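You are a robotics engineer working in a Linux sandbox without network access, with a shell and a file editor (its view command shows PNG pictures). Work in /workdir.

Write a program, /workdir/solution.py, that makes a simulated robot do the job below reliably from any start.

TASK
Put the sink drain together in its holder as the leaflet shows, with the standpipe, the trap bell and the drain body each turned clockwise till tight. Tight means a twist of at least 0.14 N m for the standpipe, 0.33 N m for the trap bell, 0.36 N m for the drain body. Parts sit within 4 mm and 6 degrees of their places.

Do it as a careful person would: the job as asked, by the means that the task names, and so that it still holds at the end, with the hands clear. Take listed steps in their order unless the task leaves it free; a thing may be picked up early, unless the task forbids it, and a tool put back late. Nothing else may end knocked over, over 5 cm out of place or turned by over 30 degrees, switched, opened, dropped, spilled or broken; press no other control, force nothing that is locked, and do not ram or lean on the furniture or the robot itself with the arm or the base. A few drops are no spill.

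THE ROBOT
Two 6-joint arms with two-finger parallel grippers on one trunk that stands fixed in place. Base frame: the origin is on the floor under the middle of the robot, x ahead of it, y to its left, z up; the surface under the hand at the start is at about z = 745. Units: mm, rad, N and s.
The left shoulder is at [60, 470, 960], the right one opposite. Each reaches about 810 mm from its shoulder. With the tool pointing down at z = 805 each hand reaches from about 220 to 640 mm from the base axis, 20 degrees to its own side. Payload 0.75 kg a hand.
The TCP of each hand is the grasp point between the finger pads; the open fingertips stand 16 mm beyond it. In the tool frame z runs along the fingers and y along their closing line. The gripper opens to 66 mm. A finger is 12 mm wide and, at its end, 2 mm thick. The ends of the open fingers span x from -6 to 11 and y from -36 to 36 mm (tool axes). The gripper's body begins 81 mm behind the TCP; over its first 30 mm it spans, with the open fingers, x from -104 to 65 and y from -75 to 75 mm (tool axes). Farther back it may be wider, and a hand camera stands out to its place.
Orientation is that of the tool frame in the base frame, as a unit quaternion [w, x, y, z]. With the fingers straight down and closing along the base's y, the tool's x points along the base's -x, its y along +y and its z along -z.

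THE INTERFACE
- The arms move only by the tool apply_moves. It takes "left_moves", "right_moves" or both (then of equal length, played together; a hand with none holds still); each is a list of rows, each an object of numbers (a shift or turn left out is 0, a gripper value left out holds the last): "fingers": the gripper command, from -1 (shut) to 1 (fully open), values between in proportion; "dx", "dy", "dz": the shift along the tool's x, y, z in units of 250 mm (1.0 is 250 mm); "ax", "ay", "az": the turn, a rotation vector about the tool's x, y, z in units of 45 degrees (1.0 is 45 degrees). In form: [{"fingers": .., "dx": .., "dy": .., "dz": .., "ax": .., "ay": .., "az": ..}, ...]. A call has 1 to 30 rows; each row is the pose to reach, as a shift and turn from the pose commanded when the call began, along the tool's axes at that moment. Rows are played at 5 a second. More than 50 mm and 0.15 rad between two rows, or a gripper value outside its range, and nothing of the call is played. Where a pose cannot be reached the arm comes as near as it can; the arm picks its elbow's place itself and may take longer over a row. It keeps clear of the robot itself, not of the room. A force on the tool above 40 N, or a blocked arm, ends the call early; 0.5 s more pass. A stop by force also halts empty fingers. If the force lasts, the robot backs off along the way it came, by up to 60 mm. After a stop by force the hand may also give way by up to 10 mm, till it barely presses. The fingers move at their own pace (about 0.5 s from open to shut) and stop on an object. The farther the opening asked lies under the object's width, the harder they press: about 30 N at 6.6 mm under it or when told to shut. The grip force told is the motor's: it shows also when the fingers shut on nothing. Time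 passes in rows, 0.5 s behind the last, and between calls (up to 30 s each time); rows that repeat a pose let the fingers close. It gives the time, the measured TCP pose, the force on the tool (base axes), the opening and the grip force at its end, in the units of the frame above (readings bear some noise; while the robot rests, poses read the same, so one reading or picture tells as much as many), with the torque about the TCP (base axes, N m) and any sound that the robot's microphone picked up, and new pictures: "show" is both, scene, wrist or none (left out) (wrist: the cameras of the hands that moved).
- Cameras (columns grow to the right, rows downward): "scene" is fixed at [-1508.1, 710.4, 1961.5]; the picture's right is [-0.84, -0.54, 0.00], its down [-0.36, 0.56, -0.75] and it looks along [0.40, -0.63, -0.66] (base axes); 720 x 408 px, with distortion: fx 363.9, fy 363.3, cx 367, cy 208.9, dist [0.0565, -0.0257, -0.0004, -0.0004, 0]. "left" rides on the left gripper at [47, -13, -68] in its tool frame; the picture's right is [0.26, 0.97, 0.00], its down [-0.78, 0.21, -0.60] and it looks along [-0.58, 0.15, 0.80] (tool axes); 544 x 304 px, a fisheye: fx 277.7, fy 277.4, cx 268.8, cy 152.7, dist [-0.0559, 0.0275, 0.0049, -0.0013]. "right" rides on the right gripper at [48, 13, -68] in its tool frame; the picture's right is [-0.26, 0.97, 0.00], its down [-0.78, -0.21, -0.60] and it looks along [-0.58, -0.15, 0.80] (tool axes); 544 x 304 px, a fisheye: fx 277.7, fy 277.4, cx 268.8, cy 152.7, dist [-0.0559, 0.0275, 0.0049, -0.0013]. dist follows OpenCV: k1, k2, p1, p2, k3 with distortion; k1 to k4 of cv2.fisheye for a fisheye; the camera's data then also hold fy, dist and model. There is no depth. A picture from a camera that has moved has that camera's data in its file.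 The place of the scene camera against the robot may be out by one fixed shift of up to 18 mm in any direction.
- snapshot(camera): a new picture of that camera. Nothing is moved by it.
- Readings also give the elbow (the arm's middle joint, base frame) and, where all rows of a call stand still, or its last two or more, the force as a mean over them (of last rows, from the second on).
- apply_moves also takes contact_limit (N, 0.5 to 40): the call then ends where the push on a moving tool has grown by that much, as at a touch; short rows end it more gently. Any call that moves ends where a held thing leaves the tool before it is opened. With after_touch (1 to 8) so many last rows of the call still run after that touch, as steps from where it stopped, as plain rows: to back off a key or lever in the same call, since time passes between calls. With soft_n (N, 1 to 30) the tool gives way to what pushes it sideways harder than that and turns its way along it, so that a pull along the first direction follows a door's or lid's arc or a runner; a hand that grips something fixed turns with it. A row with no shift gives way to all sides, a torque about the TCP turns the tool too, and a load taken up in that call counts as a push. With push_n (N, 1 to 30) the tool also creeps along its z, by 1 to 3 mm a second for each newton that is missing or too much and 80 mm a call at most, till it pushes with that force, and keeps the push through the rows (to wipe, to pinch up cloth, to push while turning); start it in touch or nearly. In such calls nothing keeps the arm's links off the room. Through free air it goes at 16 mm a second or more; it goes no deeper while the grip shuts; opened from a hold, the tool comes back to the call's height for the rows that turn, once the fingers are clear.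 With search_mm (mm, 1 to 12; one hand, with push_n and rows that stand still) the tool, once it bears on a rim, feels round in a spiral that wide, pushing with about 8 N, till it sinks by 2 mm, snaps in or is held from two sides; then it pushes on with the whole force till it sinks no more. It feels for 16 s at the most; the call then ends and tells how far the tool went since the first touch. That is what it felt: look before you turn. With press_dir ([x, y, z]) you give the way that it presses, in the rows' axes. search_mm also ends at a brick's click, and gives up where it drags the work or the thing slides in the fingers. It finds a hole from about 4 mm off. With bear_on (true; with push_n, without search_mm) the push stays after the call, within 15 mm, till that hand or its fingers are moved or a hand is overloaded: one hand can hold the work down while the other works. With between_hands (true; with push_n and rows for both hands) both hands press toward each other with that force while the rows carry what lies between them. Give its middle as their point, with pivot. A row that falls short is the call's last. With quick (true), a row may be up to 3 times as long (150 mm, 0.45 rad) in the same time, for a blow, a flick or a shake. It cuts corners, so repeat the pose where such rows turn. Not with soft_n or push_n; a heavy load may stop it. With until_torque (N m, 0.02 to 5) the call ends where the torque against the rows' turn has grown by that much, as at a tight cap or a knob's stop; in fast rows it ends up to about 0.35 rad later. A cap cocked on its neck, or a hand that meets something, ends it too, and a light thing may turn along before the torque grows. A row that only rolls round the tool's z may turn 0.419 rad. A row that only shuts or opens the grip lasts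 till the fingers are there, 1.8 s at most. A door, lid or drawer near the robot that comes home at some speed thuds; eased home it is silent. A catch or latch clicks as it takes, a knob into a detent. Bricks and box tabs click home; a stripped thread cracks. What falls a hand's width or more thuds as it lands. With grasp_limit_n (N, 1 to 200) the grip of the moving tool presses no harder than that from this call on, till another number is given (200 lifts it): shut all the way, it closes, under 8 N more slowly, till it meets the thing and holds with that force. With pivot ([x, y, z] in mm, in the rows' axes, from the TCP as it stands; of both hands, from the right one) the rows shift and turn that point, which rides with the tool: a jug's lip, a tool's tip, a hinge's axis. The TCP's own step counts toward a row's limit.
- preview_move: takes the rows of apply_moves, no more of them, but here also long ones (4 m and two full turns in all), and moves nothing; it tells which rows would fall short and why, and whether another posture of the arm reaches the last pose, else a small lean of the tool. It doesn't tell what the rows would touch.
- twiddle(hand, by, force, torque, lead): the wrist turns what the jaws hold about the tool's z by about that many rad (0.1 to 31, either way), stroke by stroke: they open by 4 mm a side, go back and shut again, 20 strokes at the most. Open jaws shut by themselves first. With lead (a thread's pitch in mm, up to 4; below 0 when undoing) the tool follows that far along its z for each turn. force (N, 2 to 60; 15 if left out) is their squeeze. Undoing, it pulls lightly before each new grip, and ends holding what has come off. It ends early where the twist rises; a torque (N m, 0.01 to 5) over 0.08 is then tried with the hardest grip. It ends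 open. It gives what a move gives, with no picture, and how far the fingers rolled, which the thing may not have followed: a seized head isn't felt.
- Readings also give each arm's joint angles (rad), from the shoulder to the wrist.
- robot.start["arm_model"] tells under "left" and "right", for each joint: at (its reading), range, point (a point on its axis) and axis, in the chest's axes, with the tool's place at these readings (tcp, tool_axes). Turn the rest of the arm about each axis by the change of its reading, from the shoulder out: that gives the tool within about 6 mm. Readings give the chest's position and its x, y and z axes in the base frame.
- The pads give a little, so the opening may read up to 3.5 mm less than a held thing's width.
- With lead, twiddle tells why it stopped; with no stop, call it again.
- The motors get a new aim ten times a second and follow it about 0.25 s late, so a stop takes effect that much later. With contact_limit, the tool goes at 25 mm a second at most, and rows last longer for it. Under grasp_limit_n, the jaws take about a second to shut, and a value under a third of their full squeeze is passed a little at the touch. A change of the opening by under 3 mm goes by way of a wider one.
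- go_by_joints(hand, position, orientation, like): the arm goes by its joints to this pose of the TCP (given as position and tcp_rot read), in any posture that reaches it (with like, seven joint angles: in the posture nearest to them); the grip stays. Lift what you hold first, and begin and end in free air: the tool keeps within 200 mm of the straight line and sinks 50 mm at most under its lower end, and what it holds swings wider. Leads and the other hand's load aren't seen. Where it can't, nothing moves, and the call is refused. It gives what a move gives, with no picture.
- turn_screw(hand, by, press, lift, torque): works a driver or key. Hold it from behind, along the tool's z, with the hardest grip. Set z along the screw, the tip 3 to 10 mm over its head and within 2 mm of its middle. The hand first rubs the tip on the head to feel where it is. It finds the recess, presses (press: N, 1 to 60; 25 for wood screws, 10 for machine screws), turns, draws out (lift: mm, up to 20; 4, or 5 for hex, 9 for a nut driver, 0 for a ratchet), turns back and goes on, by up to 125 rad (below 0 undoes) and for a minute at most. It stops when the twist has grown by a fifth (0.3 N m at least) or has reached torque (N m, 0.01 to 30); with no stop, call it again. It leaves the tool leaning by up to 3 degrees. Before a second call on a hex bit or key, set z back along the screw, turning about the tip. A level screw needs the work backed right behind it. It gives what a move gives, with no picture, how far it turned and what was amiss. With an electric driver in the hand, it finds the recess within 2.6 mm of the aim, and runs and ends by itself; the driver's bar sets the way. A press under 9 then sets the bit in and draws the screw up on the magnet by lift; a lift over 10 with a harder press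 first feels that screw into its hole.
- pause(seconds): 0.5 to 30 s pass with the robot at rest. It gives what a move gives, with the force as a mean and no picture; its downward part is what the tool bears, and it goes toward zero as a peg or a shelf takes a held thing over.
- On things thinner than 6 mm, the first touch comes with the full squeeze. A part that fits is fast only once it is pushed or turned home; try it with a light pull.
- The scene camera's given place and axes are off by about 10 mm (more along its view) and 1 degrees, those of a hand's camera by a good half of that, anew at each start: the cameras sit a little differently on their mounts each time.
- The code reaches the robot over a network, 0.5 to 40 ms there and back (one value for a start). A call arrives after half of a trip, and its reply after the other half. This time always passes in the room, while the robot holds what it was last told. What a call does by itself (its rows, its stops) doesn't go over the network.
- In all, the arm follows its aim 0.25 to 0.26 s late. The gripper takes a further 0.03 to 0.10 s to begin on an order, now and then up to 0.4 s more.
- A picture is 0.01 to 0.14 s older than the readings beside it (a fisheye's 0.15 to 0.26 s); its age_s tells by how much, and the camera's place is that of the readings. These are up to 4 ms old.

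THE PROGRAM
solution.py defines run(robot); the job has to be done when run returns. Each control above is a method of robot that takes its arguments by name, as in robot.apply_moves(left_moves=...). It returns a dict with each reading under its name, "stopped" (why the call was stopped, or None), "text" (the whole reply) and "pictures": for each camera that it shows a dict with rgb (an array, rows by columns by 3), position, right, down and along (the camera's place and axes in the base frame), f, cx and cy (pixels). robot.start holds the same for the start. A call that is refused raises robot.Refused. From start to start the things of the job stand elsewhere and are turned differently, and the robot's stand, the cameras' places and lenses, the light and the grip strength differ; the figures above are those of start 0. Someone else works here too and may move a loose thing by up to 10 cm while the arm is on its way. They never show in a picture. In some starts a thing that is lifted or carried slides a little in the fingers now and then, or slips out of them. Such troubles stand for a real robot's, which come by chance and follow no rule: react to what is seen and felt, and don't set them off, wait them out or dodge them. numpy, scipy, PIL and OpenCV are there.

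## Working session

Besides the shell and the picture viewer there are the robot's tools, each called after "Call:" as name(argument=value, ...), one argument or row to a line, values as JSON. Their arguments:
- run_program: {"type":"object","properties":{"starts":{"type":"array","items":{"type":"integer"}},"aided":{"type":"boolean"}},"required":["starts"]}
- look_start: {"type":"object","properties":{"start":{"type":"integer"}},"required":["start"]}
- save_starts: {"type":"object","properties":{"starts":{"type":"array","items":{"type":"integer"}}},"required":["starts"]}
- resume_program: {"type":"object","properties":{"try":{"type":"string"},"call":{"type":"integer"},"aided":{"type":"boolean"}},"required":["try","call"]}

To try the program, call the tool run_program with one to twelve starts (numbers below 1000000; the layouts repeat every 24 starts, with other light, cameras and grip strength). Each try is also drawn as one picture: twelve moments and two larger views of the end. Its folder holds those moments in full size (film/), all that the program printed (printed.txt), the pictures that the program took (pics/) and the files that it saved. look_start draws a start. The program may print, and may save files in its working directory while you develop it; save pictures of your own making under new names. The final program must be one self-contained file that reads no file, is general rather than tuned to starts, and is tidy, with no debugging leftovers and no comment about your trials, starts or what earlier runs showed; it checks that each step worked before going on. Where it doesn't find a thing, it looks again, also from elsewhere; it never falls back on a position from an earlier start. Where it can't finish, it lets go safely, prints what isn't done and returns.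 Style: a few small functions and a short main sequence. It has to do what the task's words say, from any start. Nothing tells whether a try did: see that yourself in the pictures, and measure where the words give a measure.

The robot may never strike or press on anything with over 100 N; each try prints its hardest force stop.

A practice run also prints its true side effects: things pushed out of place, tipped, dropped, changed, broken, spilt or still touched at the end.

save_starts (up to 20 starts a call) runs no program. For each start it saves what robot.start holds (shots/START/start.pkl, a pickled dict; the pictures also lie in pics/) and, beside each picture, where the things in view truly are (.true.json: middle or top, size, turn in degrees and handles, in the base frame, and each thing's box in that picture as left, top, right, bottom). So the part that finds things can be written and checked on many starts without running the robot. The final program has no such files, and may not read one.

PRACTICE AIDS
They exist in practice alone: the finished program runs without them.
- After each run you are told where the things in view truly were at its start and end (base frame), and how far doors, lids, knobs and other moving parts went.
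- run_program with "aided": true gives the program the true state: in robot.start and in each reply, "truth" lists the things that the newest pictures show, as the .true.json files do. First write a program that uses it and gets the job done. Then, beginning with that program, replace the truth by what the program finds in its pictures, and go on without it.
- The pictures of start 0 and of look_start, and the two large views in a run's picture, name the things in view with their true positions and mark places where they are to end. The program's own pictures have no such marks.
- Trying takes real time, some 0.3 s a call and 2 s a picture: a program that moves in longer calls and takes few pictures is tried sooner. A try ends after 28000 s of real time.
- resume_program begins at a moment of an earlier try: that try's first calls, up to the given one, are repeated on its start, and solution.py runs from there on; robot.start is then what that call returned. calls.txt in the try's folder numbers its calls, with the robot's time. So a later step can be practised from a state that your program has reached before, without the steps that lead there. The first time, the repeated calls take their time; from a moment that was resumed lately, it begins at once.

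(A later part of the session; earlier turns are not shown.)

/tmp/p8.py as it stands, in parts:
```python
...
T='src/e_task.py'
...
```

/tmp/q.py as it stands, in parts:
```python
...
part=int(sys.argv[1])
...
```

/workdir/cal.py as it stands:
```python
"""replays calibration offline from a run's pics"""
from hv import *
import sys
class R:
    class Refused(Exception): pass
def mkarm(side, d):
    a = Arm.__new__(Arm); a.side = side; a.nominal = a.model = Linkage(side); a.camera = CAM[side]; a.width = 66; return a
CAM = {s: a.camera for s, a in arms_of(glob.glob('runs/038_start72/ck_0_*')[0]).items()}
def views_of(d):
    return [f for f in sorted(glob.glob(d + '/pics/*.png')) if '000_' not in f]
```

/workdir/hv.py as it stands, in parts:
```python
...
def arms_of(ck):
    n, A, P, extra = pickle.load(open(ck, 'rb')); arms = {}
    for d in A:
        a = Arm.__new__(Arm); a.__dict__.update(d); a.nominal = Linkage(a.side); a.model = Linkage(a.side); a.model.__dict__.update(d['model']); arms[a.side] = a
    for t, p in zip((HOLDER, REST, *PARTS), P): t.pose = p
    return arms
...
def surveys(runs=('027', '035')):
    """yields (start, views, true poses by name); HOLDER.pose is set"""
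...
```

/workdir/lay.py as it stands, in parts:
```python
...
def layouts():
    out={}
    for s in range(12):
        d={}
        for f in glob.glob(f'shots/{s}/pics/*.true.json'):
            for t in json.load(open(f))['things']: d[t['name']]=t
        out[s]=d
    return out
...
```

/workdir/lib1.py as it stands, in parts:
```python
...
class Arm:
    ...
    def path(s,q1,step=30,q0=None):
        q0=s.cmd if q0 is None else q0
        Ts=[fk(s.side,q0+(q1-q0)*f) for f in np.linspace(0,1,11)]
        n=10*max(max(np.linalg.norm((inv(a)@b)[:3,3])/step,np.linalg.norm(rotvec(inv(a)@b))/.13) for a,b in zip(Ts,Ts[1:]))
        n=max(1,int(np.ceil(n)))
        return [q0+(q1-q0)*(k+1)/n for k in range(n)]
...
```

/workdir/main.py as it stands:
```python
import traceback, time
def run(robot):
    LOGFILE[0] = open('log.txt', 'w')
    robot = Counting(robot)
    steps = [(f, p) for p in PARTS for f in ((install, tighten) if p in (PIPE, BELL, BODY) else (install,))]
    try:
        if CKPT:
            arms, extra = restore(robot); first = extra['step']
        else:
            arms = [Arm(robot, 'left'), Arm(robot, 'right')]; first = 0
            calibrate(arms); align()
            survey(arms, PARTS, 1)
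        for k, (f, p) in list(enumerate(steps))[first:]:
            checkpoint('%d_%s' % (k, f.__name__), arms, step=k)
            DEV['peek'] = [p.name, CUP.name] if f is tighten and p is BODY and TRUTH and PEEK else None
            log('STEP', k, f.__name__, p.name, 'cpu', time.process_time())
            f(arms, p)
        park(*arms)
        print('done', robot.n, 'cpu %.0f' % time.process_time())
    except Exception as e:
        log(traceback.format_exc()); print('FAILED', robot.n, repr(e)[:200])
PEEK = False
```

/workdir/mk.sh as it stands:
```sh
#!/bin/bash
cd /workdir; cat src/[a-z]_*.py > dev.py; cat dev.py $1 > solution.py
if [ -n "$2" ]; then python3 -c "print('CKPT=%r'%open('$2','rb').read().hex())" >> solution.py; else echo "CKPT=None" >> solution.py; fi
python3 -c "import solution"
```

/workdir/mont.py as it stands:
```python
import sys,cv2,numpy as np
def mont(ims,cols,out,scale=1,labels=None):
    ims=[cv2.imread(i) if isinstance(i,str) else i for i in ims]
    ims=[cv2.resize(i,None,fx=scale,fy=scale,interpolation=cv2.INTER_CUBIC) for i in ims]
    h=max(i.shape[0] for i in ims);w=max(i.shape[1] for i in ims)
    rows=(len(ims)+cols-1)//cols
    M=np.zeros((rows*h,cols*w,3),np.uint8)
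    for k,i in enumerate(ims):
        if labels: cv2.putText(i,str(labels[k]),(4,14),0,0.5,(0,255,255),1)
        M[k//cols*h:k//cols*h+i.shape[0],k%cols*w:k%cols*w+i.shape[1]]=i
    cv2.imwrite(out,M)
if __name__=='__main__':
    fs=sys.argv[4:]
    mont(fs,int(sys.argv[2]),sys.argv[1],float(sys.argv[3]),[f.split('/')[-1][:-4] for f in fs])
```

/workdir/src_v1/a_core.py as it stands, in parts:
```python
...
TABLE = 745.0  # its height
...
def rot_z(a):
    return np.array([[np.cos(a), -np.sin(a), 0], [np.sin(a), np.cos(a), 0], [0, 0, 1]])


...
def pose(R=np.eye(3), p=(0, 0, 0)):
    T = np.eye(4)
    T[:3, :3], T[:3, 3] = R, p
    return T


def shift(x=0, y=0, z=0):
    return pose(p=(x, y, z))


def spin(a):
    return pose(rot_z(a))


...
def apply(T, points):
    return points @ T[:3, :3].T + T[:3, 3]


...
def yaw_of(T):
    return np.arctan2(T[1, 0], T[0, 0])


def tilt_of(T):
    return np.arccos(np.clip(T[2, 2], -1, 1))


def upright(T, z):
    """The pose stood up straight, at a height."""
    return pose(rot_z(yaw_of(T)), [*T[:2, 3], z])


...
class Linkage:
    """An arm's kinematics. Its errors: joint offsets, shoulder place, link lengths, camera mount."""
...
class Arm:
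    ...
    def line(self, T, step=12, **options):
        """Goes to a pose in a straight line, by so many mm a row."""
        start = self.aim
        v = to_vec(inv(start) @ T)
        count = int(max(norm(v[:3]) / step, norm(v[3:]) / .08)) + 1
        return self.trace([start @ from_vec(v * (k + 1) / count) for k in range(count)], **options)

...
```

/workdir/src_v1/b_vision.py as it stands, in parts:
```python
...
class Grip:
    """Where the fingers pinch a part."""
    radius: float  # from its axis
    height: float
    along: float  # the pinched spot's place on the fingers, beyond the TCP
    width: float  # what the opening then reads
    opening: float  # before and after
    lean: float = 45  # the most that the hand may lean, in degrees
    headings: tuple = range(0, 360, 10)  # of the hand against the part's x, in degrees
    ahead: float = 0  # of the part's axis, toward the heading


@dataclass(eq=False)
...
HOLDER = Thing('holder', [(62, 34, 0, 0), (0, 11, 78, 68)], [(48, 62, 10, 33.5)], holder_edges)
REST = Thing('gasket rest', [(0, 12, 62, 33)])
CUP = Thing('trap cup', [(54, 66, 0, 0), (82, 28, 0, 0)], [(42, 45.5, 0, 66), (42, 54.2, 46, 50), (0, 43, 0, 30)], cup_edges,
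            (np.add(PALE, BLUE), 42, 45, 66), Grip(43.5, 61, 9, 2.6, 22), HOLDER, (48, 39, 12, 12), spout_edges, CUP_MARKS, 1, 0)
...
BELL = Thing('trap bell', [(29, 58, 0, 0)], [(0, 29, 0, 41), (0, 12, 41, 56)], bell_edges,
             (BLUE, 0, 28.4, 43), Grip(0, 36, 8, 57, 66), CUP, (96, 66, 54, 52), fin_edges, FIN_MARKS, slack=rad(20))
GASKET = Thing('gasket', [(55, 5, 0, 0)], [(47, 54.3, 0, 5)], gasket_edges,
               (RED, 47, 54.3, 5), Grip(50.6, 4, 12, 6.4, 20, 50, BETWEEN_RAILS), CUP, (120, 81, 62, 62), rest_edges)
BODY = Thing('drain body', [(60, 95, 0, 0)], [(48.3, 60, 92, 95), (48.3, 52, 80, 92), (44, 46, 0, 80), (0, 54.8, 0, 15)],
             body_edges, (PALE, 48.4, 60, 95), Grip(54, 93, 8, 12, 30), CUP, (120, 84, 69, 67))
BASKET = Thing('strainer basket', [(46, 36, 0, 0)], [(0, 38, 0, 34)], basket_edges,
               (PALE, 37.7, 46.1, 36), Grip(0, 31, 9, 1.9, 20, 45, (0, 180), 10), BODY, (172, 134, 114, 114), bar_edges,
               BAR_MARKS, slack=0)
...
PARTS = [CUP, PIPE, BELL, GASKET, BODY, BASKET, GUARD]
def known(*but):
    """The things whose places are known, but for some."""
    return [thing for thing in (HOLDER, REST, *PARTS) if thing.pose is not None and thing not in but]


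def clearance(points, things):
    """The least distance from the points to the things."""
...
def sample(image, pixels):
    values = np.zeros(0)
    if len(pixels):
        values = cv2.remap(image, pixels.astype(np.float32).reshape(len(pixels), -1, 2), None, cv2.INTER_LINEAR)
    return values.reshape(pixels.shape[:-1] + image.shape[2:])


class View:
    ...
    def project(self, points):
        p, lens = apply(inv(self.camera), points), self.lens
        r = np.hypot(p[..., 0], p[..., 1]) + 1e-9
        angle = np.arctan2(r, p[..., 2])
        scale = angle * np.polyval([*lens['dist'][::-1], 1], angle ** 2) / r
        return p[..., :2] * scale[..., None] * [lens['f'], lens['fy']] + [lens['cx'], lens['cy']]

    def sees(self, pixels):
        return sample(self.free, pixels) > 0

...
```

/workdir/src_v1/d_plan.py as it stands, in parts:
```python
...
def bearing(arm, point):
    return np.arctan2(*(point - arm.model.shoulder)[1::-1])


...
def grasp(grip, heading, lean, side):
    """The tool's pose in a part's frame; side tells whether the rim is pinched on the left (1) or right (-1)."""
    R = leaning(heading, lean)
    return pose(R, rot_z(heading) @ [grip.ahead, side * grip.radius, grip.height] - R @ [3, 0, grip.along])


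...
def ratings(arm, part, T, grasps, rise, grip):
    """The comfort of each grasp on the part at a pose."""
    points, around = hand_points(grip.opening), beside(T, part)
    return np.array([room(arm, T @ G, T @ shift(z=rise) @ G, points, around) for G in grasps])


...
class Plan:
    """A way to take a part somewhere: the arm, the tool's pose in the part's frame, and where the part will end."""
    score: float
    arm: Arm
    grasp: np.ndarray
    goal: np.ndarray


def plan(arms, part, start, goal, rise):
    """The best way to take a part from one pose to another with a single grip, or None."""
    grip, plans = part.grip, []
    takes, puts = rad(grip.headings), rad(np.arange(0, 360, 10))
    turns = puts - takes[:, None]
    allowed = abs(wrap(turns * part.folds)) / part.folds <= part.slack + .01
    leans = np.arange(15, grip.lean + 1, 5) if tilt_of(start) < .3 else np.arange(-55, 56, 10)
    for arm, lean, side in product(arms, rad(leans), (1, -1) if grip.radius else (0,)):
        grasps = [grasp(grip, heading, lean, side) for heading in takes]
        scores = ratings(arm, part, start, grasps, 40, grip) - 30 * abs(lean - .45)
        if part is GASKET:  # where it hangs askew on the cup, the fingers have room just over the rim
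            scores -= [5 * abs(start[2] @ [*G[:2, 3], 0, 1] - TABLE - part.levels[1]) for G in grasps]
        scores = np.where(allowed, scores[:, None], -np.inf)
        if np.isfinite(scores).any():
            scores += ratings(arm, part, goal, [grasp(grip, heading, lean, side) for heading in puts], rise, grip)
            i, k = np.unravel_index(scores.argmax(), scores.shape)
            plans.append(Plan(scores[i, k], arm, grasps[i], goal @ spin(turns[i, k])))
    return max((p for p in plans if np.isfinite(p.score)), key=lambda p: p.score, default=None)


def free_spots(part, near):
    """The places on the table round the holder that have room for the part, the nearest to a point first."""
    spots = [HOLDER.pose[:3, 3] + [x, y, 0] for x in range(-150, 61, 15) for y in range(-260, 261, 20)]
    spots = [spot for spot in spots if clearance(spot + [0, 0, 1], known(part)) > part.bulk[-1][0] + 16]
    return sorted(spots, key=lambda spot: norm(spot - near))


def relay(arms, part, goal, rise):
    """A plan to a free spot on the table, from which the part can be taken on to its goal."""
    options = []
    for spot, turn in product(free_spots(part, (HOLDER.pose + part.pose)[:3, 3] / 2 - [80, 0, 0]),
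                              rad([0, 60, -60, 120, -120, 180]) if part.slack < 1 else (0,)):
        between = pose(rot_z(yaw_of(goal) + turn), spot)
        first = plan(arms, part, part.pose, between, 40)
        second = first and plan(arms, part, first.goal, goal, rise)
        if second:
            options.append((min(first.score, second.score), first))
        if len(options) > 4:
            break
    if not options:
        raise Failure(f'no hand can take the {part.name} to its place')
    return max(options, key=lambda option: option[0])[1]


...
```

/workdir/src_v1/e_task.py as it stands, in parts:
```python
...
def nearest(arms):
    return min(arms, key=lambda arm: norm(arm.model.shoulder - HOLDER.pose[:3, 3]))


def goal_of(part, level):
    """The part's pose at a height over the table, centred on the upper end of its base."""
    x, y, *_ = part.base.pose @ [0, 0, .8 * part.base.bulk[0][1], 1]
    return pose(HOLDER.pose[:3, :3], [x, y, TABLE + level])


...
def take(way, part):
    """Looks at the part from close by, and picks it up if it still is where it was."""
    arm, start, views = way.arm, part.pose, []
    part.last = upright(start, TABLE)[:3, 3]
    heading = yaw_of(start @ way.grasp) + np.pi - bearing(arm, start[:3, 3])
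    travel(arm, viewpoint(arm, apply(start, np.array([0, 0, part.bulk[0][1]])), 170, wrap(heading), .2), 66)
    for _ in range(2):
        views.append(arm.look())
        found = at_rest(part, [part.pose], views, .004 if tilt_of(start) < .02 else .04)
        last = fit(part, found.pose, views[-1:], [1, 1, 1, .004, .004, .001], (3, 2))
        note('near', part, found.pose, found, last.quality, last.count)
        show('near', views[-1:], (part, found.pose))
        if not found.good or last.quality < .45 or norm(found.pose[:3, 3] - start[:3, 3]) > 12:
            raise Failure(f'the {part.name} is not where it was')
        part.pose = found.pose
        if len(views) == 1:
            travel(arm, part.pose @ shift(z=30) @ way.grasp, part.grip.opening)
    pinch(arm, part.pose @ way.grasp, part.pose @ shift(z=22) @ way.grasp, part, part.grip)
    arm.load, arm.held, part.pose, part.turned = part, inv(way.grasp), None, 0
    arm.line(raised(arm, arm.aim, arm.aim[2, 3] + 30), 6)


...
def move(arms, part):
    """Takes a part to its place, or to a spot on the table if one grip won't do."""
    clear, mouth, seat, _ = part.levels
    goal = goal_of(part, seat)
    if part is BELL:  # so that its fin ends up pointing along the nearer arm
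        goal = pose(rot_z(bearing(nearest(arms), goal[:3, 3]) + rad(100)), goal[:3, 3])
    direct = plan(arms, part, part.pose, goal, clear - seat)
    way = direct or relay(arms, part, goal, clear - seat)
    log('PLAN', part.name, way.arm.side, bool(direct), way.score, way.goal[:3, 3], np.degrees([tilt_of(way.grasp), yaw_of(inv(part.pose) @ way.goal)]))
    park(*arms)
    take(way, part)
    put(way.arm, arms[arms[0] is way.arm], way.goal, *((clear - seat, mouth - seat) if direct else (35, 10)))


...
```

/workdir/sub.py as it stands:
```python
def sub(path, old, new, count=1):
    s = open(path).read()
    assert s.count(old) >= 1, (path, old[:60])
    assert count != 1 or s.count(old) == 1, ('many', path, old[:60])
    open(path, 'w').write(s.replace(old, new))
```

```bash
cd /workdir
cat lay.py; ls shots | tr '\n' ' '; ls /tmp/*.py; ls *.py
```

```text
import json,glob
def layouts():
    out={}
    for s in range(12):
        d={}
        for f in glob.glob(f'shots/{s}/pics/*.true.json'):
            for t in json.load(open(f))['things']: d[t['name']]=t
        out[s]=d
    return out
if __name__=='__main__':
    for s,d in layouts().items():
        print(s,' '.join('%s(%d,%d,%d)'%(n.split()[-1][:5],*d[n]['centre'][:2],d[n]['yaw']) for n in ['valve plate','trap cup','standpipe','trap bell','gasket','drain body','strainer basket','splash guard','leaflet'] if n in d), [ (n,d[n]['centre'],d[n]['size']) for n in d if n not in ['valve plate','trap cup','standpipe','trap bell','gasket','drain body','strainer basket','splash guard','leaflet','gasket rest'] ] if s<3 else '')
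0 1 10 11 2 3 4 5 6 7 8 9 /tmp/a.py
/tmp/b.py
/tmp/c.py
/tmp/d.py
/tmp/e.py
/tmp/f.py
/tmp/g.py
/tmp/h.py
/tmp/i.py
/tmp/j.py
/tmp/k.py
/tmp/l.py
/tmp/m.py
/tmp/n.py
/tmp/o.py
/tmp/p.py
/tmp/p1.py
/tmp/p2.py
/tmp/p3.py
/tmp/p4.py
/tmp/p5.py
/tmp/p6.py
/tmp/p7.py
/tmp/p8.py
/tmp/q.py
/tmp/r.py
/tmp/s.py
build.py
cal.py
cam.py
cov.py
det.py
dev.py
dims.py
drop.py
droptest.py
err1.py
err2.py
err3.py
exp.py
final.py
final_v1.py
fing.py
g97.py
hv.py
keys.py
kin.py
lay.py
lib0.py
lib1.py
m.py
m1.py
m2.py
m3.py
m4.py
m5.py
main.py
met.py
met1.py
met2.py
met3.py
mont.py
mv.py
reg.py
solution.py
st.py
stats.py
sub.py
sv.py
t.py
t_body.py
t_pipe.py
tq.py
tr.py
tum.py
tum2.py
tum3.py
tum4.py
tum5.py
```

Call:
save_starts(
  starts=[12,13,14,15,16,17,18,19,20,21,22,23],
)

```text
shots/12: start.pkl, pics/000_scene.true.json, pics/000_right.true.json, pics/000_left.true.json
shots/13: start.pkl, pics/000_scene.true.json, pics/000_right.true.json, pics/000_left.true.json
shots/14: start.pkl, pics/000_scene.true.json, pics/000_right.true.json, pics/000_left.true.json
shots/15: start.pkl, pics/000_scene.true.json, pics/000_right.true.json, pics/000_left.true.json
shots/16: start.pkl, pics/000_scene.true.json, pics/000_right.true.json, pics/000_left.true.json
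shots/17: start.pkl, pics/000_scene.true.json, pics/000_right.true.json, pics/000_left.true.json
shots/18: start.pkl, pics/000_scene.true.json, pics/000_right.true.json, pics/000_left.true.json
shots/19: start.pkl, pics/000_scene.true.json, pics/000_right.true.json, pics/000_left.true.json
shots/20: start.pkl, pics/000_scene.true.json, pics/000_right.true.json, pics/000_left.true.json
shots/21: start.pkl, pics/000_scene.true.json, pics/000_right.true.json, pics/000_left.true.json
shots/22: start.pkl, pics/000_scene.true.json, pics/000_right.true.json, pics/000_left.true.json
shots/23: start.pkl, pics/000_scene.true.json, pics/000_right.true.json, pics/000_left.true.json
```

```bash
cd /workdir; cat cov.py; sed -i 's/range(12)/range(24)/' lay.py; python3 lay.py | cut -c1-260; python3 - <<'E'
import lay
L=lay.layouts()
print([ (s,L[s]['leaflet']) for s in L if 'leaflet' in L[s]][:2])
E
python3 mont.py v/a.png 3 1 $(ls runs/042_start13/pics/*_right.png | sed -n '12,14p') $(ls runs/042_start15/pics/*_right.png | sed -n '12,14p')
```

```text
from dev import *
import pickle
st=pickle.load(open('shots/0/start.pkl','rb'))
class R: start=st
def mkarm(side):
    a=Arm.__new__(Arm);a.side=side;a.nominal=Linkage(side);a.model=Linkage(side);a.signs=np.array([-1,1,1,-1,1,-1]) if side=='left' else np.ones(6)
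    a.read(st);a.camera=inv(a.nominal.forward(a.q))@camera_pose(st['pictures'][side]);a.width=66;return a
arms=[mkarm('left'),mkarm('right')];holder=make_things()[0]
def vp(arm,target,d,sw,lean,roll,floor):
    for dd in range(d,420,10):
        T=viewpoint(arm,target,dd,*rad([sw,lean,roll]))
        if T is not None and apply(T,hand_points(66))[:,2].min()>=floor: return T
def info(arm,T,H):
    arm.q=arm.model.inverse(T);v=View(arm,st['pictures'][arm.side])
    p,n=v.outline(holder,H);px=v.project(apply(H,p));s=v.sees(px);p,n,px=p[s],n[s],px[s]
    e=[.1,.1,.1,.001,.001,.001]
    J=np.transpose([((v.project(apply(H@from_vec(d),p))-px)*n).sum(1) for d in np.diag(e)])/e
    return v,.7*J.T@J,len(p)
def analyse(VP,floor,Hxy,verbose=False):
    H=shift(*Hxy,TABLE)@spin(-np.pi/2);c=Calibration(arms,holder);c.state[:2]=(Hxy[0]-490)/100,Hxy[1]/100;ns=[]
    for a in arms:
        for d,sw,l,r in VP:
            T=vp(a,H[:3,3]+[0,0,20],d,sw,l,r,floor)
            if T is None: continue
            v,I,n=info(a,T,H);ns.append(n)
            if n>90:c.sightings.append((v,inv(v.camera)@H,np.linalg.cholesky(inv(2*inv(I)+c.SLACK)).T))
    jac=lambda f:np.transpose([(f(c.state+d)-f(c.state))/1e-4 for d in np.eye(39)*1e-4])
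    J=jac(c.misses);C=inv(J.T@J);out=[]
    for a in arms:
        T=pose(leaning(bearing(a,H[:3,3]),rad(45 if norm(H[:2,3]-a.model.shoulder[:2])>690 else 35)),H[:3,3]+[0,0,90]);q=a.model.inverse(T,640)
        def f(s):
            m,h=c.unpack(s);return to_vec(inv(h)@m[a].forward(q)@inv(T)@H)*0+np.r_[(inv(h)@m[a].forward(q))[:3,3],to_vec(inv(H)@T@inv(inv(H)@m[a].forward(q))@inv(H)@h)[3:]*57]
        def g(s):
            m,h=c.unpack(s);return (a.camera@m[a].mount@inv(a.camera))[:3,3]
        def k(s):
            m,h=c.unpack(s);return (inv(h)@m[a].forward(q)@a.camera@m[a].mount@inv(a.camera))[:3,3]
        for F in (f,g,k):
            A=jac(F);out.append(np.sqrt(np.diag(A@C@A.T))[:3])
    if verbose: print(ns)
    return np.round(np.array(out).reshape(2,3,3).max(0),2).tolist()
if __name__=='__main__':
    V2=[(300,0,5,0),(250,0,30,0),(230,-30,15,30),(200,30,15,-35),(190,-45,5,-25),(200,45,5,30),(190,0,0,70),(190,0,0,-70),(175,-35,20,0),(175,35,20,0)]
    V3=[(300,0,5,0),(250,0,30,0),(200,0,0,90),(200,0,0,-90),(200,-60,10,0),(200,60,10,0),(200,-30,20,45),(200,30,20,-45),(200,40,20,45),(200,-40,20,-45)]
    V4=[(300,0,5,0),(250,0,30,0),(180,0,0,120),(180,0,0,-120),(180,-70,10,0),(180,70,10,0),(180,0,25,90),(180,0,25,-90),(180,40,25,-70),(180,-40,25,70)]
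    for H in ([440,-10],[540,90]):
        print(H)
        print(' old  ',analyse(VIEWPOINTS,0,H))
        for V in (VIEWPOINTS,V2,V3,V4): print(' 855  ',analyse(V,855,H,True))
0 plate(361,-515,-90) cup(439,241,-63) stand(438,-141,175) bell(295,65,-94) gaske(332,-247,-71) body(647,-311,-16) baske(485,-254,-119) guard(289,-50,99) leafl(716,66,-85) [('dark post', [525.0, -555.0, 824.0], [23.0, 23.0, 118.0]), ('pale post', [585.0, -555.
1 plate(461,-565,-90) cup(590,181,-82) stand(399,-100,61) bell(397,243,8) gaske(394,-253,-80) body(605,-234,113) baske(643,-405,-104) guard(409,118,-13) []
2 cup(519,272,-66) stand(400,369,-64) bell(369,171,-59) gaske(409,-159,-99) body(572,-94,98) baske(417,-316,-74) guard(326,3,63) []
3 plate(461,-515,-90) cup(570,255,-75) stand(483,121,162) bell(419,284,-28) gaske(394,-208,-94) body(613,-187,104) baske(604,-333,-101) guard(388,-22,79) 
4 plate(361,-515,-90) cup(518,217,-104) stand(400,128,-179) bell(301,177,-146) gaske(323,-247,-105) body(545,-182,-78) baske(513,-331,-71) guard(301,54,-63) leafl(756,-87,-88) 
5 plate(461,-415,-90) cup(553,282,-85) stand(553,400,152) bell(394,125,-78) gaske(415,-81,-78) body(590,-73,-149) baske(537,-231,-108) guard(413,346,-98) leafl(812,188,-95) 
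6 plate(361,-615,-90) cup(528,133,-100) stand(333,10,-173) bell(559,-28,-136) gaske(333,-300,-94) body(545,-252,69) baske(334,-437,-85) guard(304,-167,-85) 
7 cup(471,160,-89) stand(337,169,-111) bell(514,294,80) gaske(343,-131,-92) body(551,-152,-113) baske(374,-350,-68) guard(328,33,101) 
8 plate(411,-565,-90) cup(475,140,-91) stand(312,214,-110) bell(597,60,-45) gaske(376,-189,-122) body(560,-213,-76) baske(487,-404,-60) guard(346,-9,-93) 
9 cup(563,269,-89) stand(442,240,24) bell(333,296,-36) gaske(389,-171,-96) body(581,-87,86) baske(552,-258,-72) guard(342,94,84) 
10 cup(571,239,-91) stand(345,-120,-144) bell(401,250,-3) gaske(393,-220,-90) body(540,-177,21) baske(416,-357,-96) guard(335,35,167) 
11 plate(411,-465,-90) cup(531,212,-90) stand(355,230,100) bell(386,346,149) gaske(380,-147,-89) body(515,-153,-180) baske(457,-298,-85) guard(343,45,-24) 
12 cup(569,271,-70) stand(632,142,-61) bell(421,250,17) gaske(337,-129,-87) body(544,-78,-176) baske(554,-231,-115) guard(300,66,131) 
13 cup(624,273,-86) stand(370,250,150) bell(431,345,-116) gaske(460,-76,-127) body(637,-68,-69) baske(608,-263,-91) guard(394,94,6) 
14 plate(411,-515,-90) cup(520,215,-69) stand(388,193,150) bell(335,279,-125) gaske(343,-189,-85) body(571,-184,-90) baske(536,-316,-102) guard(365,-47,72) 
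15 cup(559,186,-82) stand(413,206,-1) bell(399,307,58) gaske(402,-236,-89) body(564,-190,-5) baske(625,-334,-74) guard(390,-8,40) 
16 plate(411,-415,-90) cup(578,301,-109) stand(376,11,-131) bell(409,338,162) gaske(352,-122,-66) body(537,-77,97) baske(534,-265,-122) guard(363,147,-36) 
17 plate(361,-565,-90) cup(517,172,-102) stand(392,150,177) bell(325,233,134) gaske(317,-217,-106) body(515,-230,-23) baske(445,-402,-81) guard(298,-7,-79) leafl(750,-162,-95) 
18 plate(361,-615,-90) cup(531,77,-84) stand(443,190,147) bell(314,10,106) gaske(312,-286,-114) body(517,-248,-11) baske(497,-413,-55) guard(322,163,115) leafl(727,11,-89) 
19 cup(563,235,-82) stand(333,99,-92) bell(441,208,-119) gaske(376,-138,-93) body(522,-127,-99) baske(407,-287,-104) guard(339,-6,172) 
20 plate(361,-465,-90) cup(476,266,-82) stand(592,94,45) bell(329,166,131) gaske(313,-194,-91) body(551,-103,-2) baske(487,-254,-57) guard(289,44,-110) 
21 cup(569,216,-91) stand(472,287,-128) bell(326,260,2) gaske(342,-211,-100) body(537,-175,-60) baske(513,-355,-106) guard(367,142,-17) 
22 plate(361,-615,-90) cup(476,86,-108) stand(280,48,41) bell(353,103,100) gaske(339,-315,-73) body(525,-285,-80) baske(376,-463,-79) guard(308,-129,7) leafl(753,-81,-100) 
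23 plate(461,-465,-90) cup(579,236,-69) stand(411,333,37) bell(378,183,28) gaske(413,-157,-101) body(582,-129,-73) baske(614,-302,-68) guard(389,-3,-178) 
[(0, {'name': 'leaflet', 'centre': [716.0, 66.0, 878.0], 'size': [420.0, 193.0, 265.0], 'yaw': -85.0, 'tilt': 0, 'foot_top_z': [745.0, 1010.0], 'box': [45, 190, 380, 394]}), (4, {'name': 'leaflet', 'centre': [756.0, -87.0, 878.0], 'size': [420.0, 193.0, 265.0], 'yaw': -88.0, 'tilt': 0, 'foot_top_z': [745.0, 1010.0], 'box': [-10, 166, 237, 382]})]
```

View /workdir/v/a.png

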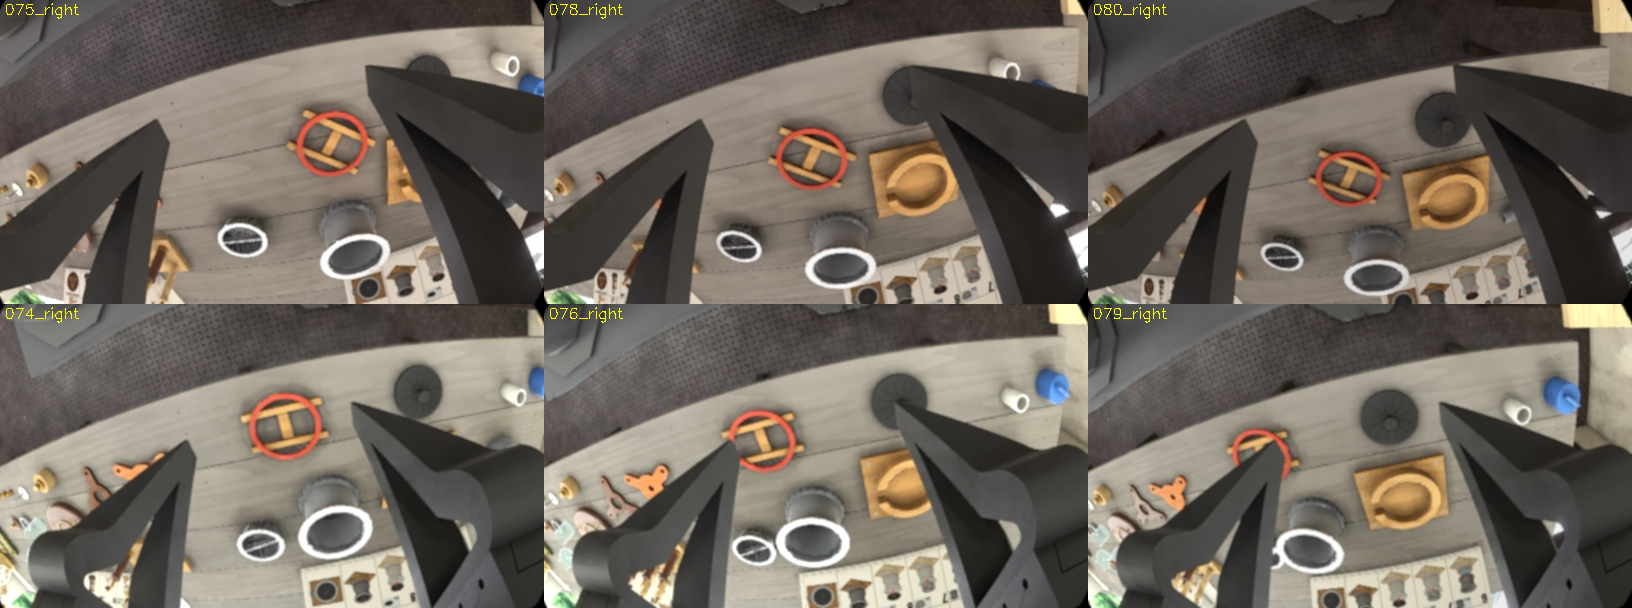

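```bash
cd /workdir; ./mk.sh main.py; cat > pl.py <<'E'
"""offline planning check over all layouts, with arm errors and moved parts"""
import sys, time
from cal import *
HOLD={0:(440,-10),1:(540,-60),2:(490,40),3:(540,-10),4:(440,-10),5:(540,90),6:(440,-110),7:(490,-10),8:(490,-60),9:(490,40),10:(490,-10),11:(490,40),
12:(490,90),13:(540,90),14:(490,-10),15:(540,-10),16:(490,90),17:(440,-60),18:(440,-110),19:(490,40),20:(440,40),21:(490,-10),22:(440,-110),23:(540,40)}
def setup(s,rng,err=1):
    arms=[mkarm('left',0),mkarm('right',0)]
    for a in arms: a.model=Linkage(a.side,err*rng.normal(size=18)*Linkage.SPREAD*.8); a.load=None
    HOLDER.pose=shift(*(np.array(HOLD[s])+err*rng.normal(size=2)*3),TABLE)@spin(-np.pi/2); W=HOLDER.pose@inv(shift(*HOLD[s],TABLE)@spin(-np.pi/2))
    for p in PARTS:
        t=LAY[s][p.name]; Q=pose(rot_z(rad(t['yaw'])),t['centre'][:2]+[t['foot_top_z'][0]]); p.pose=W@(Q@shift(-14) if p is CUP else Q)
    REST.pose=upright(GASKET.pose,TABLE)
    return arms
def goal_for(arms,part):
    g=goal_of(part,part.levels[2])
    return pose(rot_z(bearing(nearest(arms),g[:3,3])+rad(100)),g[:3,3]) if part is BELL else g
def jump(part,rng):
    for _ in range(50):
        a=rng.uniform(0,6.28); T=shift(*(rng.uniform(50,100)*np.array([np.cos(a),np.sin(a)])))@upright(part.pose,TABLE)@spin(rng.uniform(-.3,.3))
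        d=T[:2,3]-HOLDER.pose[:2,3]
        if -190<d[0]<125 and clearance(T[:3,3]+[0,0,1],known(part))>part.bulk[-1][0]+15: part.pose=T; return
def one(arms,part):
    rise=part.levels[0]-part.levels[2]; out=''
    for _ in range(3):
        g=goal_for(arms,part); way=plan(arms,part,part.pose,g,rise)
        if way: return out+way.arm.side[0]+'%d'%round(180-np.degrees(tilt_of(way.grasp)))
        try: way=relay(arms,part,g,rise)
        except Failure: return out+'FAIL'
        out+=way.arm.side[0].upper(); part.pose=way.goal
if __name__=='__main__':
    jumps=int(sys.argv[1]); n=int(sys.argv[2]); which=eval(sys.argv[3]) if len(sys.argv)>3 else range(24); bad=0
    for s in which:
        for k in range(n):
            rng=np.random.default_rng(100*s+k); arms=setup(s,rng); o=[]; t0=time.time()
            for p in PARTS:
                if jumps and p is not GASKET: jump(p,rng)
                at=p.pose.copy(); r=one(arms,p); o.append(r+('%s%d'%(at[:2,3].round(),np.degrees(yaw_of(at))) if 'FAIL' in r else '')); bad+='FAIL' in r
                p.pose=goal_of(p,p.levels[3])
            if k==0 or any('FAIL' in x for x in o): print(s,k,HOLD[s],*o,'%.0fs'%(time.time()-t0),flush=True)
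    print('bad',bad)
E
(timeout 500 python3 pl.py 0 3 "range(0,24,2)" > /tmp/p0.txt 2>&1 & timeout 500 python3 pl.py 0 3 "range(1,24,2)" > /tmp/p1.txt 2>&1; wait); sort -n /tmp/p0.txt /tmp/p1.txt
```

```text
0 0 (440, -10) l25 r25 l25 r25 r25 r25 r25 2s
bad 0
bad 6
1 0 (540, -60) l40 r25 l45 r25 r25 r40 r30 1s
2 0 (490, 40) l25 l25 l25 r25 r30 r45 l25 1s
3 0 (540, -10) l30 l35 l35 r25 r30 r45 r35 1s
4 0 (440, -10) l25 l25 l25 r25 r25 r25 l25 1s
5 0 (540, 90) l25 l25 l25 l25 Rl40 Rl35 l25 18s
6 0 (440, -110) l35 r25 r25 r25 r25 r25 r25 1s
7 0 (490, -10) l25 l25 l25 l25 r25 r35 r25 1s
8 0 (490, -60) l30 l35 l35 r25 r25 r25 r25 1s
9 0 (490, 40) l25 l25 l25 r25 r30 r45 l25 1s
10 0 (490, -10) l25 l25 l25 r25 r25 r35 r25 1s
11 0 (490, 40) l25 l25 l25 r25 r35 r45 l25 1s
12 0 (490, 90) l25 l30 l25 l25 r40 Rl30 l25 2s
13 0 (540, 90) l25 l25 l25 l25 r45 FAIL[ 606. -264.]-91 l25 15s
13 1 (540, 90) l25 l25 l25 l25 FAIL[640. -67.]-69 FAIL[ 611. -262.]-91 l25 21s
13 2 (540, 90) l25 l25 l25 l25 FAIL[637. -65.]-69 FAIL[ 608. -260.]-91 l25 23s
14 0 (490, -10) l25 l25 l25 r25 r25 r35 r30 1s
15 0 (540, -10) l30 l35 l35 r25 r30 Rr45 r35 1s
16 0 (490, 90) l25 l25 l25 l25 l45 Rl30 l25 2s
17 0 (440, -60) l25 l25 l25 r25 r25 r25 r25 1s
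18 0 (440, -110) l35 l35 r25 r25 r25 r25 r35 2s
19 0 (490, 40) l25 l25 l25 l25 r35 r45 l25 1s
20 0 (440, 40) l25 l25 l25 r25 r25 r35 l25 1s
21 0 (490, -10) l25 l25 l25 r25 r25 r35 l30 1s
22 0 (440, -110) l35 r25 r25 r25 r25 r25 r30 1s
23 0 (540, 40) l25 l25 l25 r35 r40 Rl45 l25 23s
23 1 (540, 40) l25 l25 l25 r35 r45 FAIL[ 622. -304.]-68 l30 16s
```

```bash
cd /workdir; cat > /tmp/t.py <<'E'
import sys; sys.path.insert(0,'/workdir')
from hv import *
tiles=[]
for s,views,T in surveys(('035',)):
    if s not in (49,53,54,58): continue
    g=np.moveaxis(np.mgrid[400:-400:-2,600:-600:-2,0:1][...,0],0,-1)+HOLDER.pose[:3,3]
    acc=np.zeros(g.shape); w=np.zeros(g.shape[:2])+1e-6
    for v in views:
        px=v.project(g); m=v.sees(px)*(apply(inv(v.camera),g)[...,2]>0)/norm(g-v.camera[:3,3],axis=2)**6*1e15; acc+=sample(v.image,px)*m[...,None]; w+=m
    I=(acc/w[...,None])[:,:,::-1].astype(np.uint8).copy()
    for x in (-300,-250,-200,-150,0,100,150,200): cv2.line(I,(0,(400-x)//2),(600,(400-x)//2),(0,255,255),1); cv2.putText(I,str(x),(2,(400-x)//2-2),0,.4,(0,255,255))
    for y in range(-400,401,200): cv2.line(I,((600-y)//2,0),((600-y)//2,400),(255,255,0),1)
    cv2.putText(I,'%d %s'%(s,HOLDER.pose[:2,3].round()),(200,15),0,.5,(0,0,255)); tiles.append(I)
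cv2.imwrite('v/a.png',np.vstack([np.hstack(tiles[:2]),np.hstack(tiles[2:])]))
E
python3 /tmp/t.py
```

```text
(no output)
```

View /workdir/v/a.png

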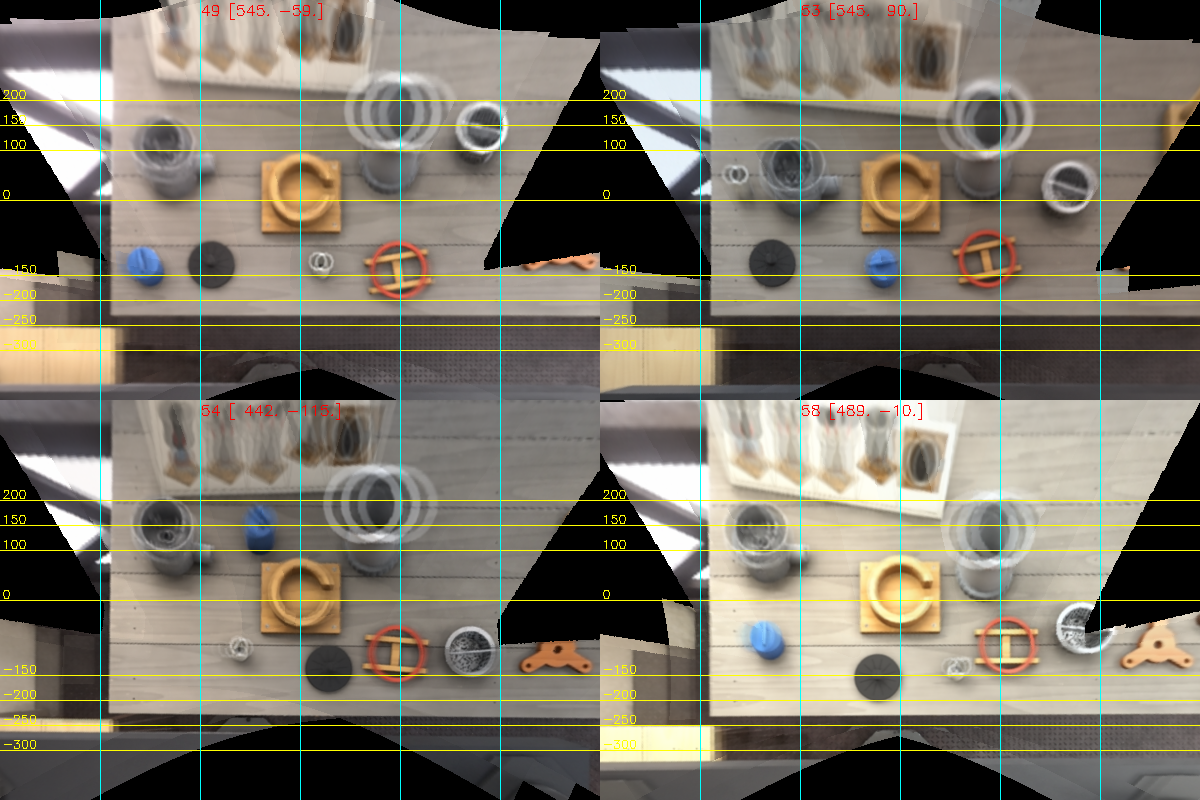

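```bash
cd /workdir; python3 - <<'E'
from sub import sub
sub('src/d_plan.py',"for x in range(-150, 61, 15) for y in range(-260, 261, 20)]","for x in range(-170, 71, 15) for y in range(-260, 261, 15)]")
sub('src/d_plan.py',"part.bulk[-1][0] + 16]","part.bulk[-1][0] + 12]")
sub('src/d_plan.py',"rad([0, 60, -60, 120, -120, 180]) if part.slack < 1 else (0,)","rad(range(0, 360 // part.folds, 30)) if part.slack < 1 else (0,)")
sub('src/b_vision.py',"    lean: float = 45 ","    lean: float = 55 ")
sub('src/b_vision.py',"Grip(0, 31, 9, 1.9, 20, 45, (0, 180), 10)","Grip(0, 31, 9, 1.9, 20, 50, (0, 180), 10)")
E
./mk.sh main.py; (timeout 550 python3 pl.py 0 4 "(13,15,3,12,1)" > /tmp/p0.txt 2>&1 & timeout 550 python3 pl.py 0 4 "(23,5,16,9,2)" > /tmp/p1.txt 2>&1; wait); sort -n /tmp/p0.txt /tmp/p1.txt
```

```text
bad 0
bad 0
1 0 (540, -60) l40 r25 l45 r25 r25 r40 r30 2s
2 0 (490, 40) l25 l25 l25 r25 r30 r50 l25 1s
3 0 (540, -10) l30 l35 l35 r25 r30 r50 r35 2s
5 0 (540, 90) l25 l25 l25 l25 r55 Rl35 l25 33s
9 0 (490, 40) l25 l25 l25 r25 r30 r50 l25 1s
12 0 (490, 90) l25 l30 l25 l25 r40 Rl30 l25 5s
13 0 (540, 90) l25 l25 l25 l25 r50 Rl30 l25 24s
15 0 (540, -10) l30 l35 l35 r25 r30 Rr50 r35 6s
16 0 (490, 90) l25 l25 l25 l25 l45 Rl35 l25 2s
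23 0 (540, 40) l25 l25 l25 r35 r40 Rl45 l25 33s
```

```bash
cd /workdir; (timeout 560 python3 pl.py 1 4 "(13,15,3,12,1,0,4,6,7,8,10,11)" > /tmp/p0.txt 2>&1 & timeout 560 python3 pl.py 1 4 "(23,5,16,9,2,14,17,18,19,20,21,22)" > /tmp/p1.txt 2>&1; wait); sort -n /tmp/p0.txt /tmp/p1.txt
```

```text
0 0 (440, -10) l25 r25 l25 r25 r25 r25 l25 2s
bad 1
bad 3
1 0 (540, -60) l40 r25 l45 r25 r25 r40 r25 2s
1 1 (540, -60) l40 r25 l45 r25 r25 FAIL[ 661. -485.]-98 l45 5s
2 0 (490, 40) l25 l25 l25 r25 r30 r50 l25 2s
3 0 (540, -10) l30 l35 l35 r25 r30 r50 r35 2s
4 0 (440, -10) l25 l25 l25 r25 r25 r25 r25 2s
5 0 (540, 90) l25 l25 l25 l25 r55 Rl35 l25 19s
6 0 (440, -110) l35 r25 l35 r25 r25 r25 r25 2s
7 0 (490, -10) l25 l25 l25 l25 r25 r35 r25 2s
8 0 (490, -60) l30 l35 l35 r25 r25 r25 r25 1s
9 0 (490, 40) l25 l25 l25 r25 r30 r50 l25 1s
10 0 (490, -10) l25 r25 l25 r25 r25 r35 r25 2s
11 0 (490, 40) l25 l25 l25 r25 r35 r50 l25 1s
12 0 (490, 90) l25 l25 l25 l25 r40 Rl25 l25 3s
12 1 (490, 90) l25 FAIL[615.  53.]-68 l25 l25 r45 Rl40 l25 10s
13 0 (540, 90) l25 l25 l25 l25 r55 Rl30 l25 21s
14 0 (490, -10) l25 l25 l25 r25 r25 r35 r25 1s
15 0 (540, -10) l30 r35 l35 r25 r30 r50 r35 1s
15 1 (540, -10) l30 l35 l35 r25 r30 FAIL[ 649. -241.]-65 r35 5s
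16 0 (490, 90) l25 l25 l25 l25 r45 Rl35 l25 3s
17 0 (440, -60) l25 r30 l25 r25 r25 r25 r25 1s
18 0 (440, -110) r30 l35 r25 r25 r25 r25 r40 2s
19 0 (490, 40) l25 l25 l25 l25 r35 r50 l25 1s
20 0 (440, 40) l25 l25 l25 r25 r25 r35 l25 1s
20 2 (440, 40) l25 FAIL[561.  30.]50 l25 r25 r25 r35 l25 7s
21 0 (490, -10) l25 l25 l25 r25 r25 r35 r25 1s
22 0 (440, -110) l35 r25 r25 r25 r25 r25 r25 1s
23 0 (540, 40) l25 l25 l25 r35 r40 Rl45 l25 45s
```

```bash
cd /workdir; cat > /tmp/u.py <<'E'
import sys; sys.path.insert(0,'/workdir')
from pl import *
cks=sorted(glob.glob('runs/038_start*/ck_0_*'))
for s in eval(sys.argv[1]):
    row=[]
    for ck in cks[:6]:
        A=arms_of(ck); arms=setup(s,np.random.default_rng(0),0)
        for a in arms: a.model=A[a.side].model
        for t in (HOLDER,REST,*PARTS): t.pose=shift(5)@t.pose
        for p in PARTS[:5]: p.pose=goal_of(p,p.levels[3])
        P=BASKET.pose.copy(); m=None
        for dx in range(0,61,5):
            BASKET.pose=shift(dx)@P
            ok=any(np.isfinite(ratings(arms[1],BASKET,BASKET.pose,[grasp(BASKET.grip,h,l,0) for h in (0,np.pi)],40,BASKET.grip)).any() for l in rad(np.arange(15,51,5)))
            if not ok: break
            m=dx
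        row.append(m)
    print(s,row)
E
python3 /tmp/u.py "(1,3,5,13,15,23)"
```

```text
1 [20, 20, 20, 20, 20, 25]
3 [55, 55, 55, 55, 55, 55]
5 [60, 60, 60, 60, 60, 60]
13 [25, 25, 25, 25, 25, 25]
15 [5, 5, 5, 5, 5, 10]
23 [10, 10, 10, 10, 10, 10]
```

```bash
cd /workdir; python3 - <<'E'
from sub import sub
sub('src/b_vision.py',"""    ahead: float = 0  # of the part's axis, toward the heading
""","""    ahead: float = 0  # of the part's axis, toward the heading
    skews: tuple = (0,)  # how many degrees the hand may be off that heading, if the part turns as the fingers shut
""")
sub('src/b_vision.py',"""Grip(0, 31, 9, 1.9, 20, 50, (0, 180), 10), BODY, (172, 134, 114, 114), bar_edges,
               BAR_MARKS, slack=0)""","""Grip(0, 31, 9, 1.9, 26, 50, (0, 180), 10, (0, -12, 12, -25, 25)), BODY,
               (172, 134, 114, 114), bar_edges, BAR_MARKS, slack=0)""")
sub('src/d_plan.py','''    """A way to take a part somewhere: the arm, the tool's pose in the part's frame, and where the part will end."""
    score: float
    arm: Arm
    grasp: np.ndarray
    goal: np.ndarray
''','''    """A way to take a part somewhere."""
    score: float
    arm: Arm
    grasp: np.ndarray  # the tool's pose in the part's frame, before the fingers shut
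    held: np.ndarray  # the part's pose in the tool's frame afterwards
    goal: np.ndarray
''')
sub('src/d_plan.py',"""    for arm, lean, side in product(arms, rad(leans), (1, -1) if grip.radius else (0,)):
        grasps = [grasp(grip, heading, lean, side) for heading in takes]
        scores = ratings(arm, part, start, grasps, 40, grip) - 30 * abs(lean - .45)
""","""    for arm, lean, side, skew in product(arms, rad(leans), (1, -1) if grip.radius else (0,), rad(grip.skews)):
        grasps = [grasp(grip, heading + skew, lean, side) for heading in takes]
        scores = ratings(arm, part, start, grasps, 40, grip) - 30 * abs(lean - .45) - 60 * abs(skew)
""")
sub('src/d_plan.py',"""            plans.append(Plan(scores[i, k], arm, grasps[i], goal @ spin(turns[i, k])))
""","""            held = inv(grasp(grip, takes[i], lean, side))
            plans.append(Plan(scores[i, k], arm, grasps[i], held, goal @ spin(turns[i, k])))
""")
sub('src/e_task.py',"part, inv(way.grasp), None, 0","part, way.held, None, 0")
sub('src/e_task.py',"yaw_of(inv(part.pose) @ way.goal)]))","yaw_of(inv(part.pose) @ way.goal), yaw_of(way.grasp @ way.held)]))")
E
./mk.sh main.py; sed -i "s/if way: return out+way.arm.side\[0\]+'%d'%round(180-np.degrees(tilt_of(way.grasp)))/if way: return out+way.arm.side[0]+'%d'%round(180-np.degrees(tilt_of(way.grasp)))+('s%d'%round(np.degrees(yaw_of(way.grasp@way.held))) if part is BASKET else '')/; s/out+=way.arm.side\[0\].upper();/out+=way.arm.side[0].upper()+'(%d,%d)'%tuple(way.goal[:2,3]);/" pl.py
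(timeout 280 python3 pl.py 0 1 "(13,15,3,12,1,0,4,6,7,8,10,11)" > /tmp/p0.txt 2>&1 & timeout 280 python3 pl.py 0 1 "(23,5,16,9,2,14,17,18,19,20,21,22)" > /tmp/p1.txt 2>&1; wait); sort -n /tmp/p0.txt /tmp/p1.txt
```

```text
0 0 (440, -10) l25 r25 l25 r25 r25 r25s0 r25 1s
bad 0
bad 0
1 0 (540, -60) l40 r25 l45 r25 r25 r40s0 r30 1s
2 0 (490, 40) l25 l25 l25 r25 r30 r50s0 l25 1s
3 0 (540, -10) l30 l35 l35 r25 r30 r50s0 r35 1s
4 0 (440, -10) l25 l25 l25 r25 r25 r25s0 l25 1s
5 0 (540, 90) l25 l25 l25 l25 r55 R(504,-60)l40s0 l25 6s
6 0 (440, -110) l35 r25 r25 r25 r25 r25s0 r25 1s
7 0 (490, -10) l25 l25 l25 l25 r25 r35s0 r25 1s
8 0 (490, -60) l30 l35 l35 r25 r25 r25s0 r25 1s
9 0 (490, 40) l25 l25 l25 r25 r30 r50s0 l25 1s
10 0 (490, -10) l25 l25 l25 r25 r25 r35s0 r25 1s
11 0 (490, 40) l25 l25 l25 r25 r35 r50s0 l25 1s
12 0 (490, 90) l25 l30 l25 l25 r40 R(438,-72)l30s0 l25 5s
13 0 (540, 90) l25 l25 l25 l25 r50 R(383,-21)l30s0 l25 64s
14 0 (490, -10) l25 l25 l25 r25 r25 r35s0 r30 1s
15 0 (540, -10) l30 l35 l35 r25 r30 r50s12 r35 1s
16 0 (490, 90) l25 l25 l25 l25 l45 R(438,-79)l35s0 l25 5s
17 0 (440, -60) l25 l25 l25 r25 r25 r25s0 r25 1s
18 0 (440, -110) l35 l35 r25 r25 r25 r25s0 r35 1s
19 0 (490, 40) l25 l25 l25 l25 r35 r50s0 l25 2s
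20 0 (440, 40) l25 l25 l25 r25 r25 r35s0 l25 2s
21 0 (490, -10) l25 l25 l25 r25 r25 r35s0 l30 1s
22 0 (440, -110) l35 r25 r25 r25 r25 r25s0 r30 2s
23 0 (540, 40) l25 l25 l25 r35 r40 R(384,112)l45s0 l25 134s
```

```bash
cd /workdir; python3 - <<'E'
from sub import sub
sub('src/d_plan.py',"""        if np.isfinite(scores).any():
            scores += ratings(arm, part, goal, [grasp(grip, heading, lean, side) for heading in puts], rise, grip)
""","""        possible = np.isfinite(scores).any(0)
        if possible.any():
            scores[:, possible] += ratings(arm, part, goal, [grasp(grip, h, lean, side) for h in puts[possible]], rise, grip)
""")
E
./mk.sh main.py; python3 pl.py 0 1 "(13,23,5)"; sed 's/^PEEK = False/PEEK = False\nBASKET.grip.skews = (-25, 25)/' main.py > m_skew.py; ./mk.sh m_skew.py; python3 pl.py 0 1 "(15,)"
```

```text
13 0 (540, 90) l25 l25 l25 l25 r50 R(383,-21)l30s0 l25 28s
23 0 (540, 40) l25 l25 l25 r35 r40 R(384,112)l45s0 l25 46s
5 0 (540, 90) l25 l25 l25 l25 r55 R(504,-60)l40s0 l25 3s
bad 0
15 0 (540, -10) l30 l35 l35 r25 r30 r50s12 r35 2s
bad 0
```

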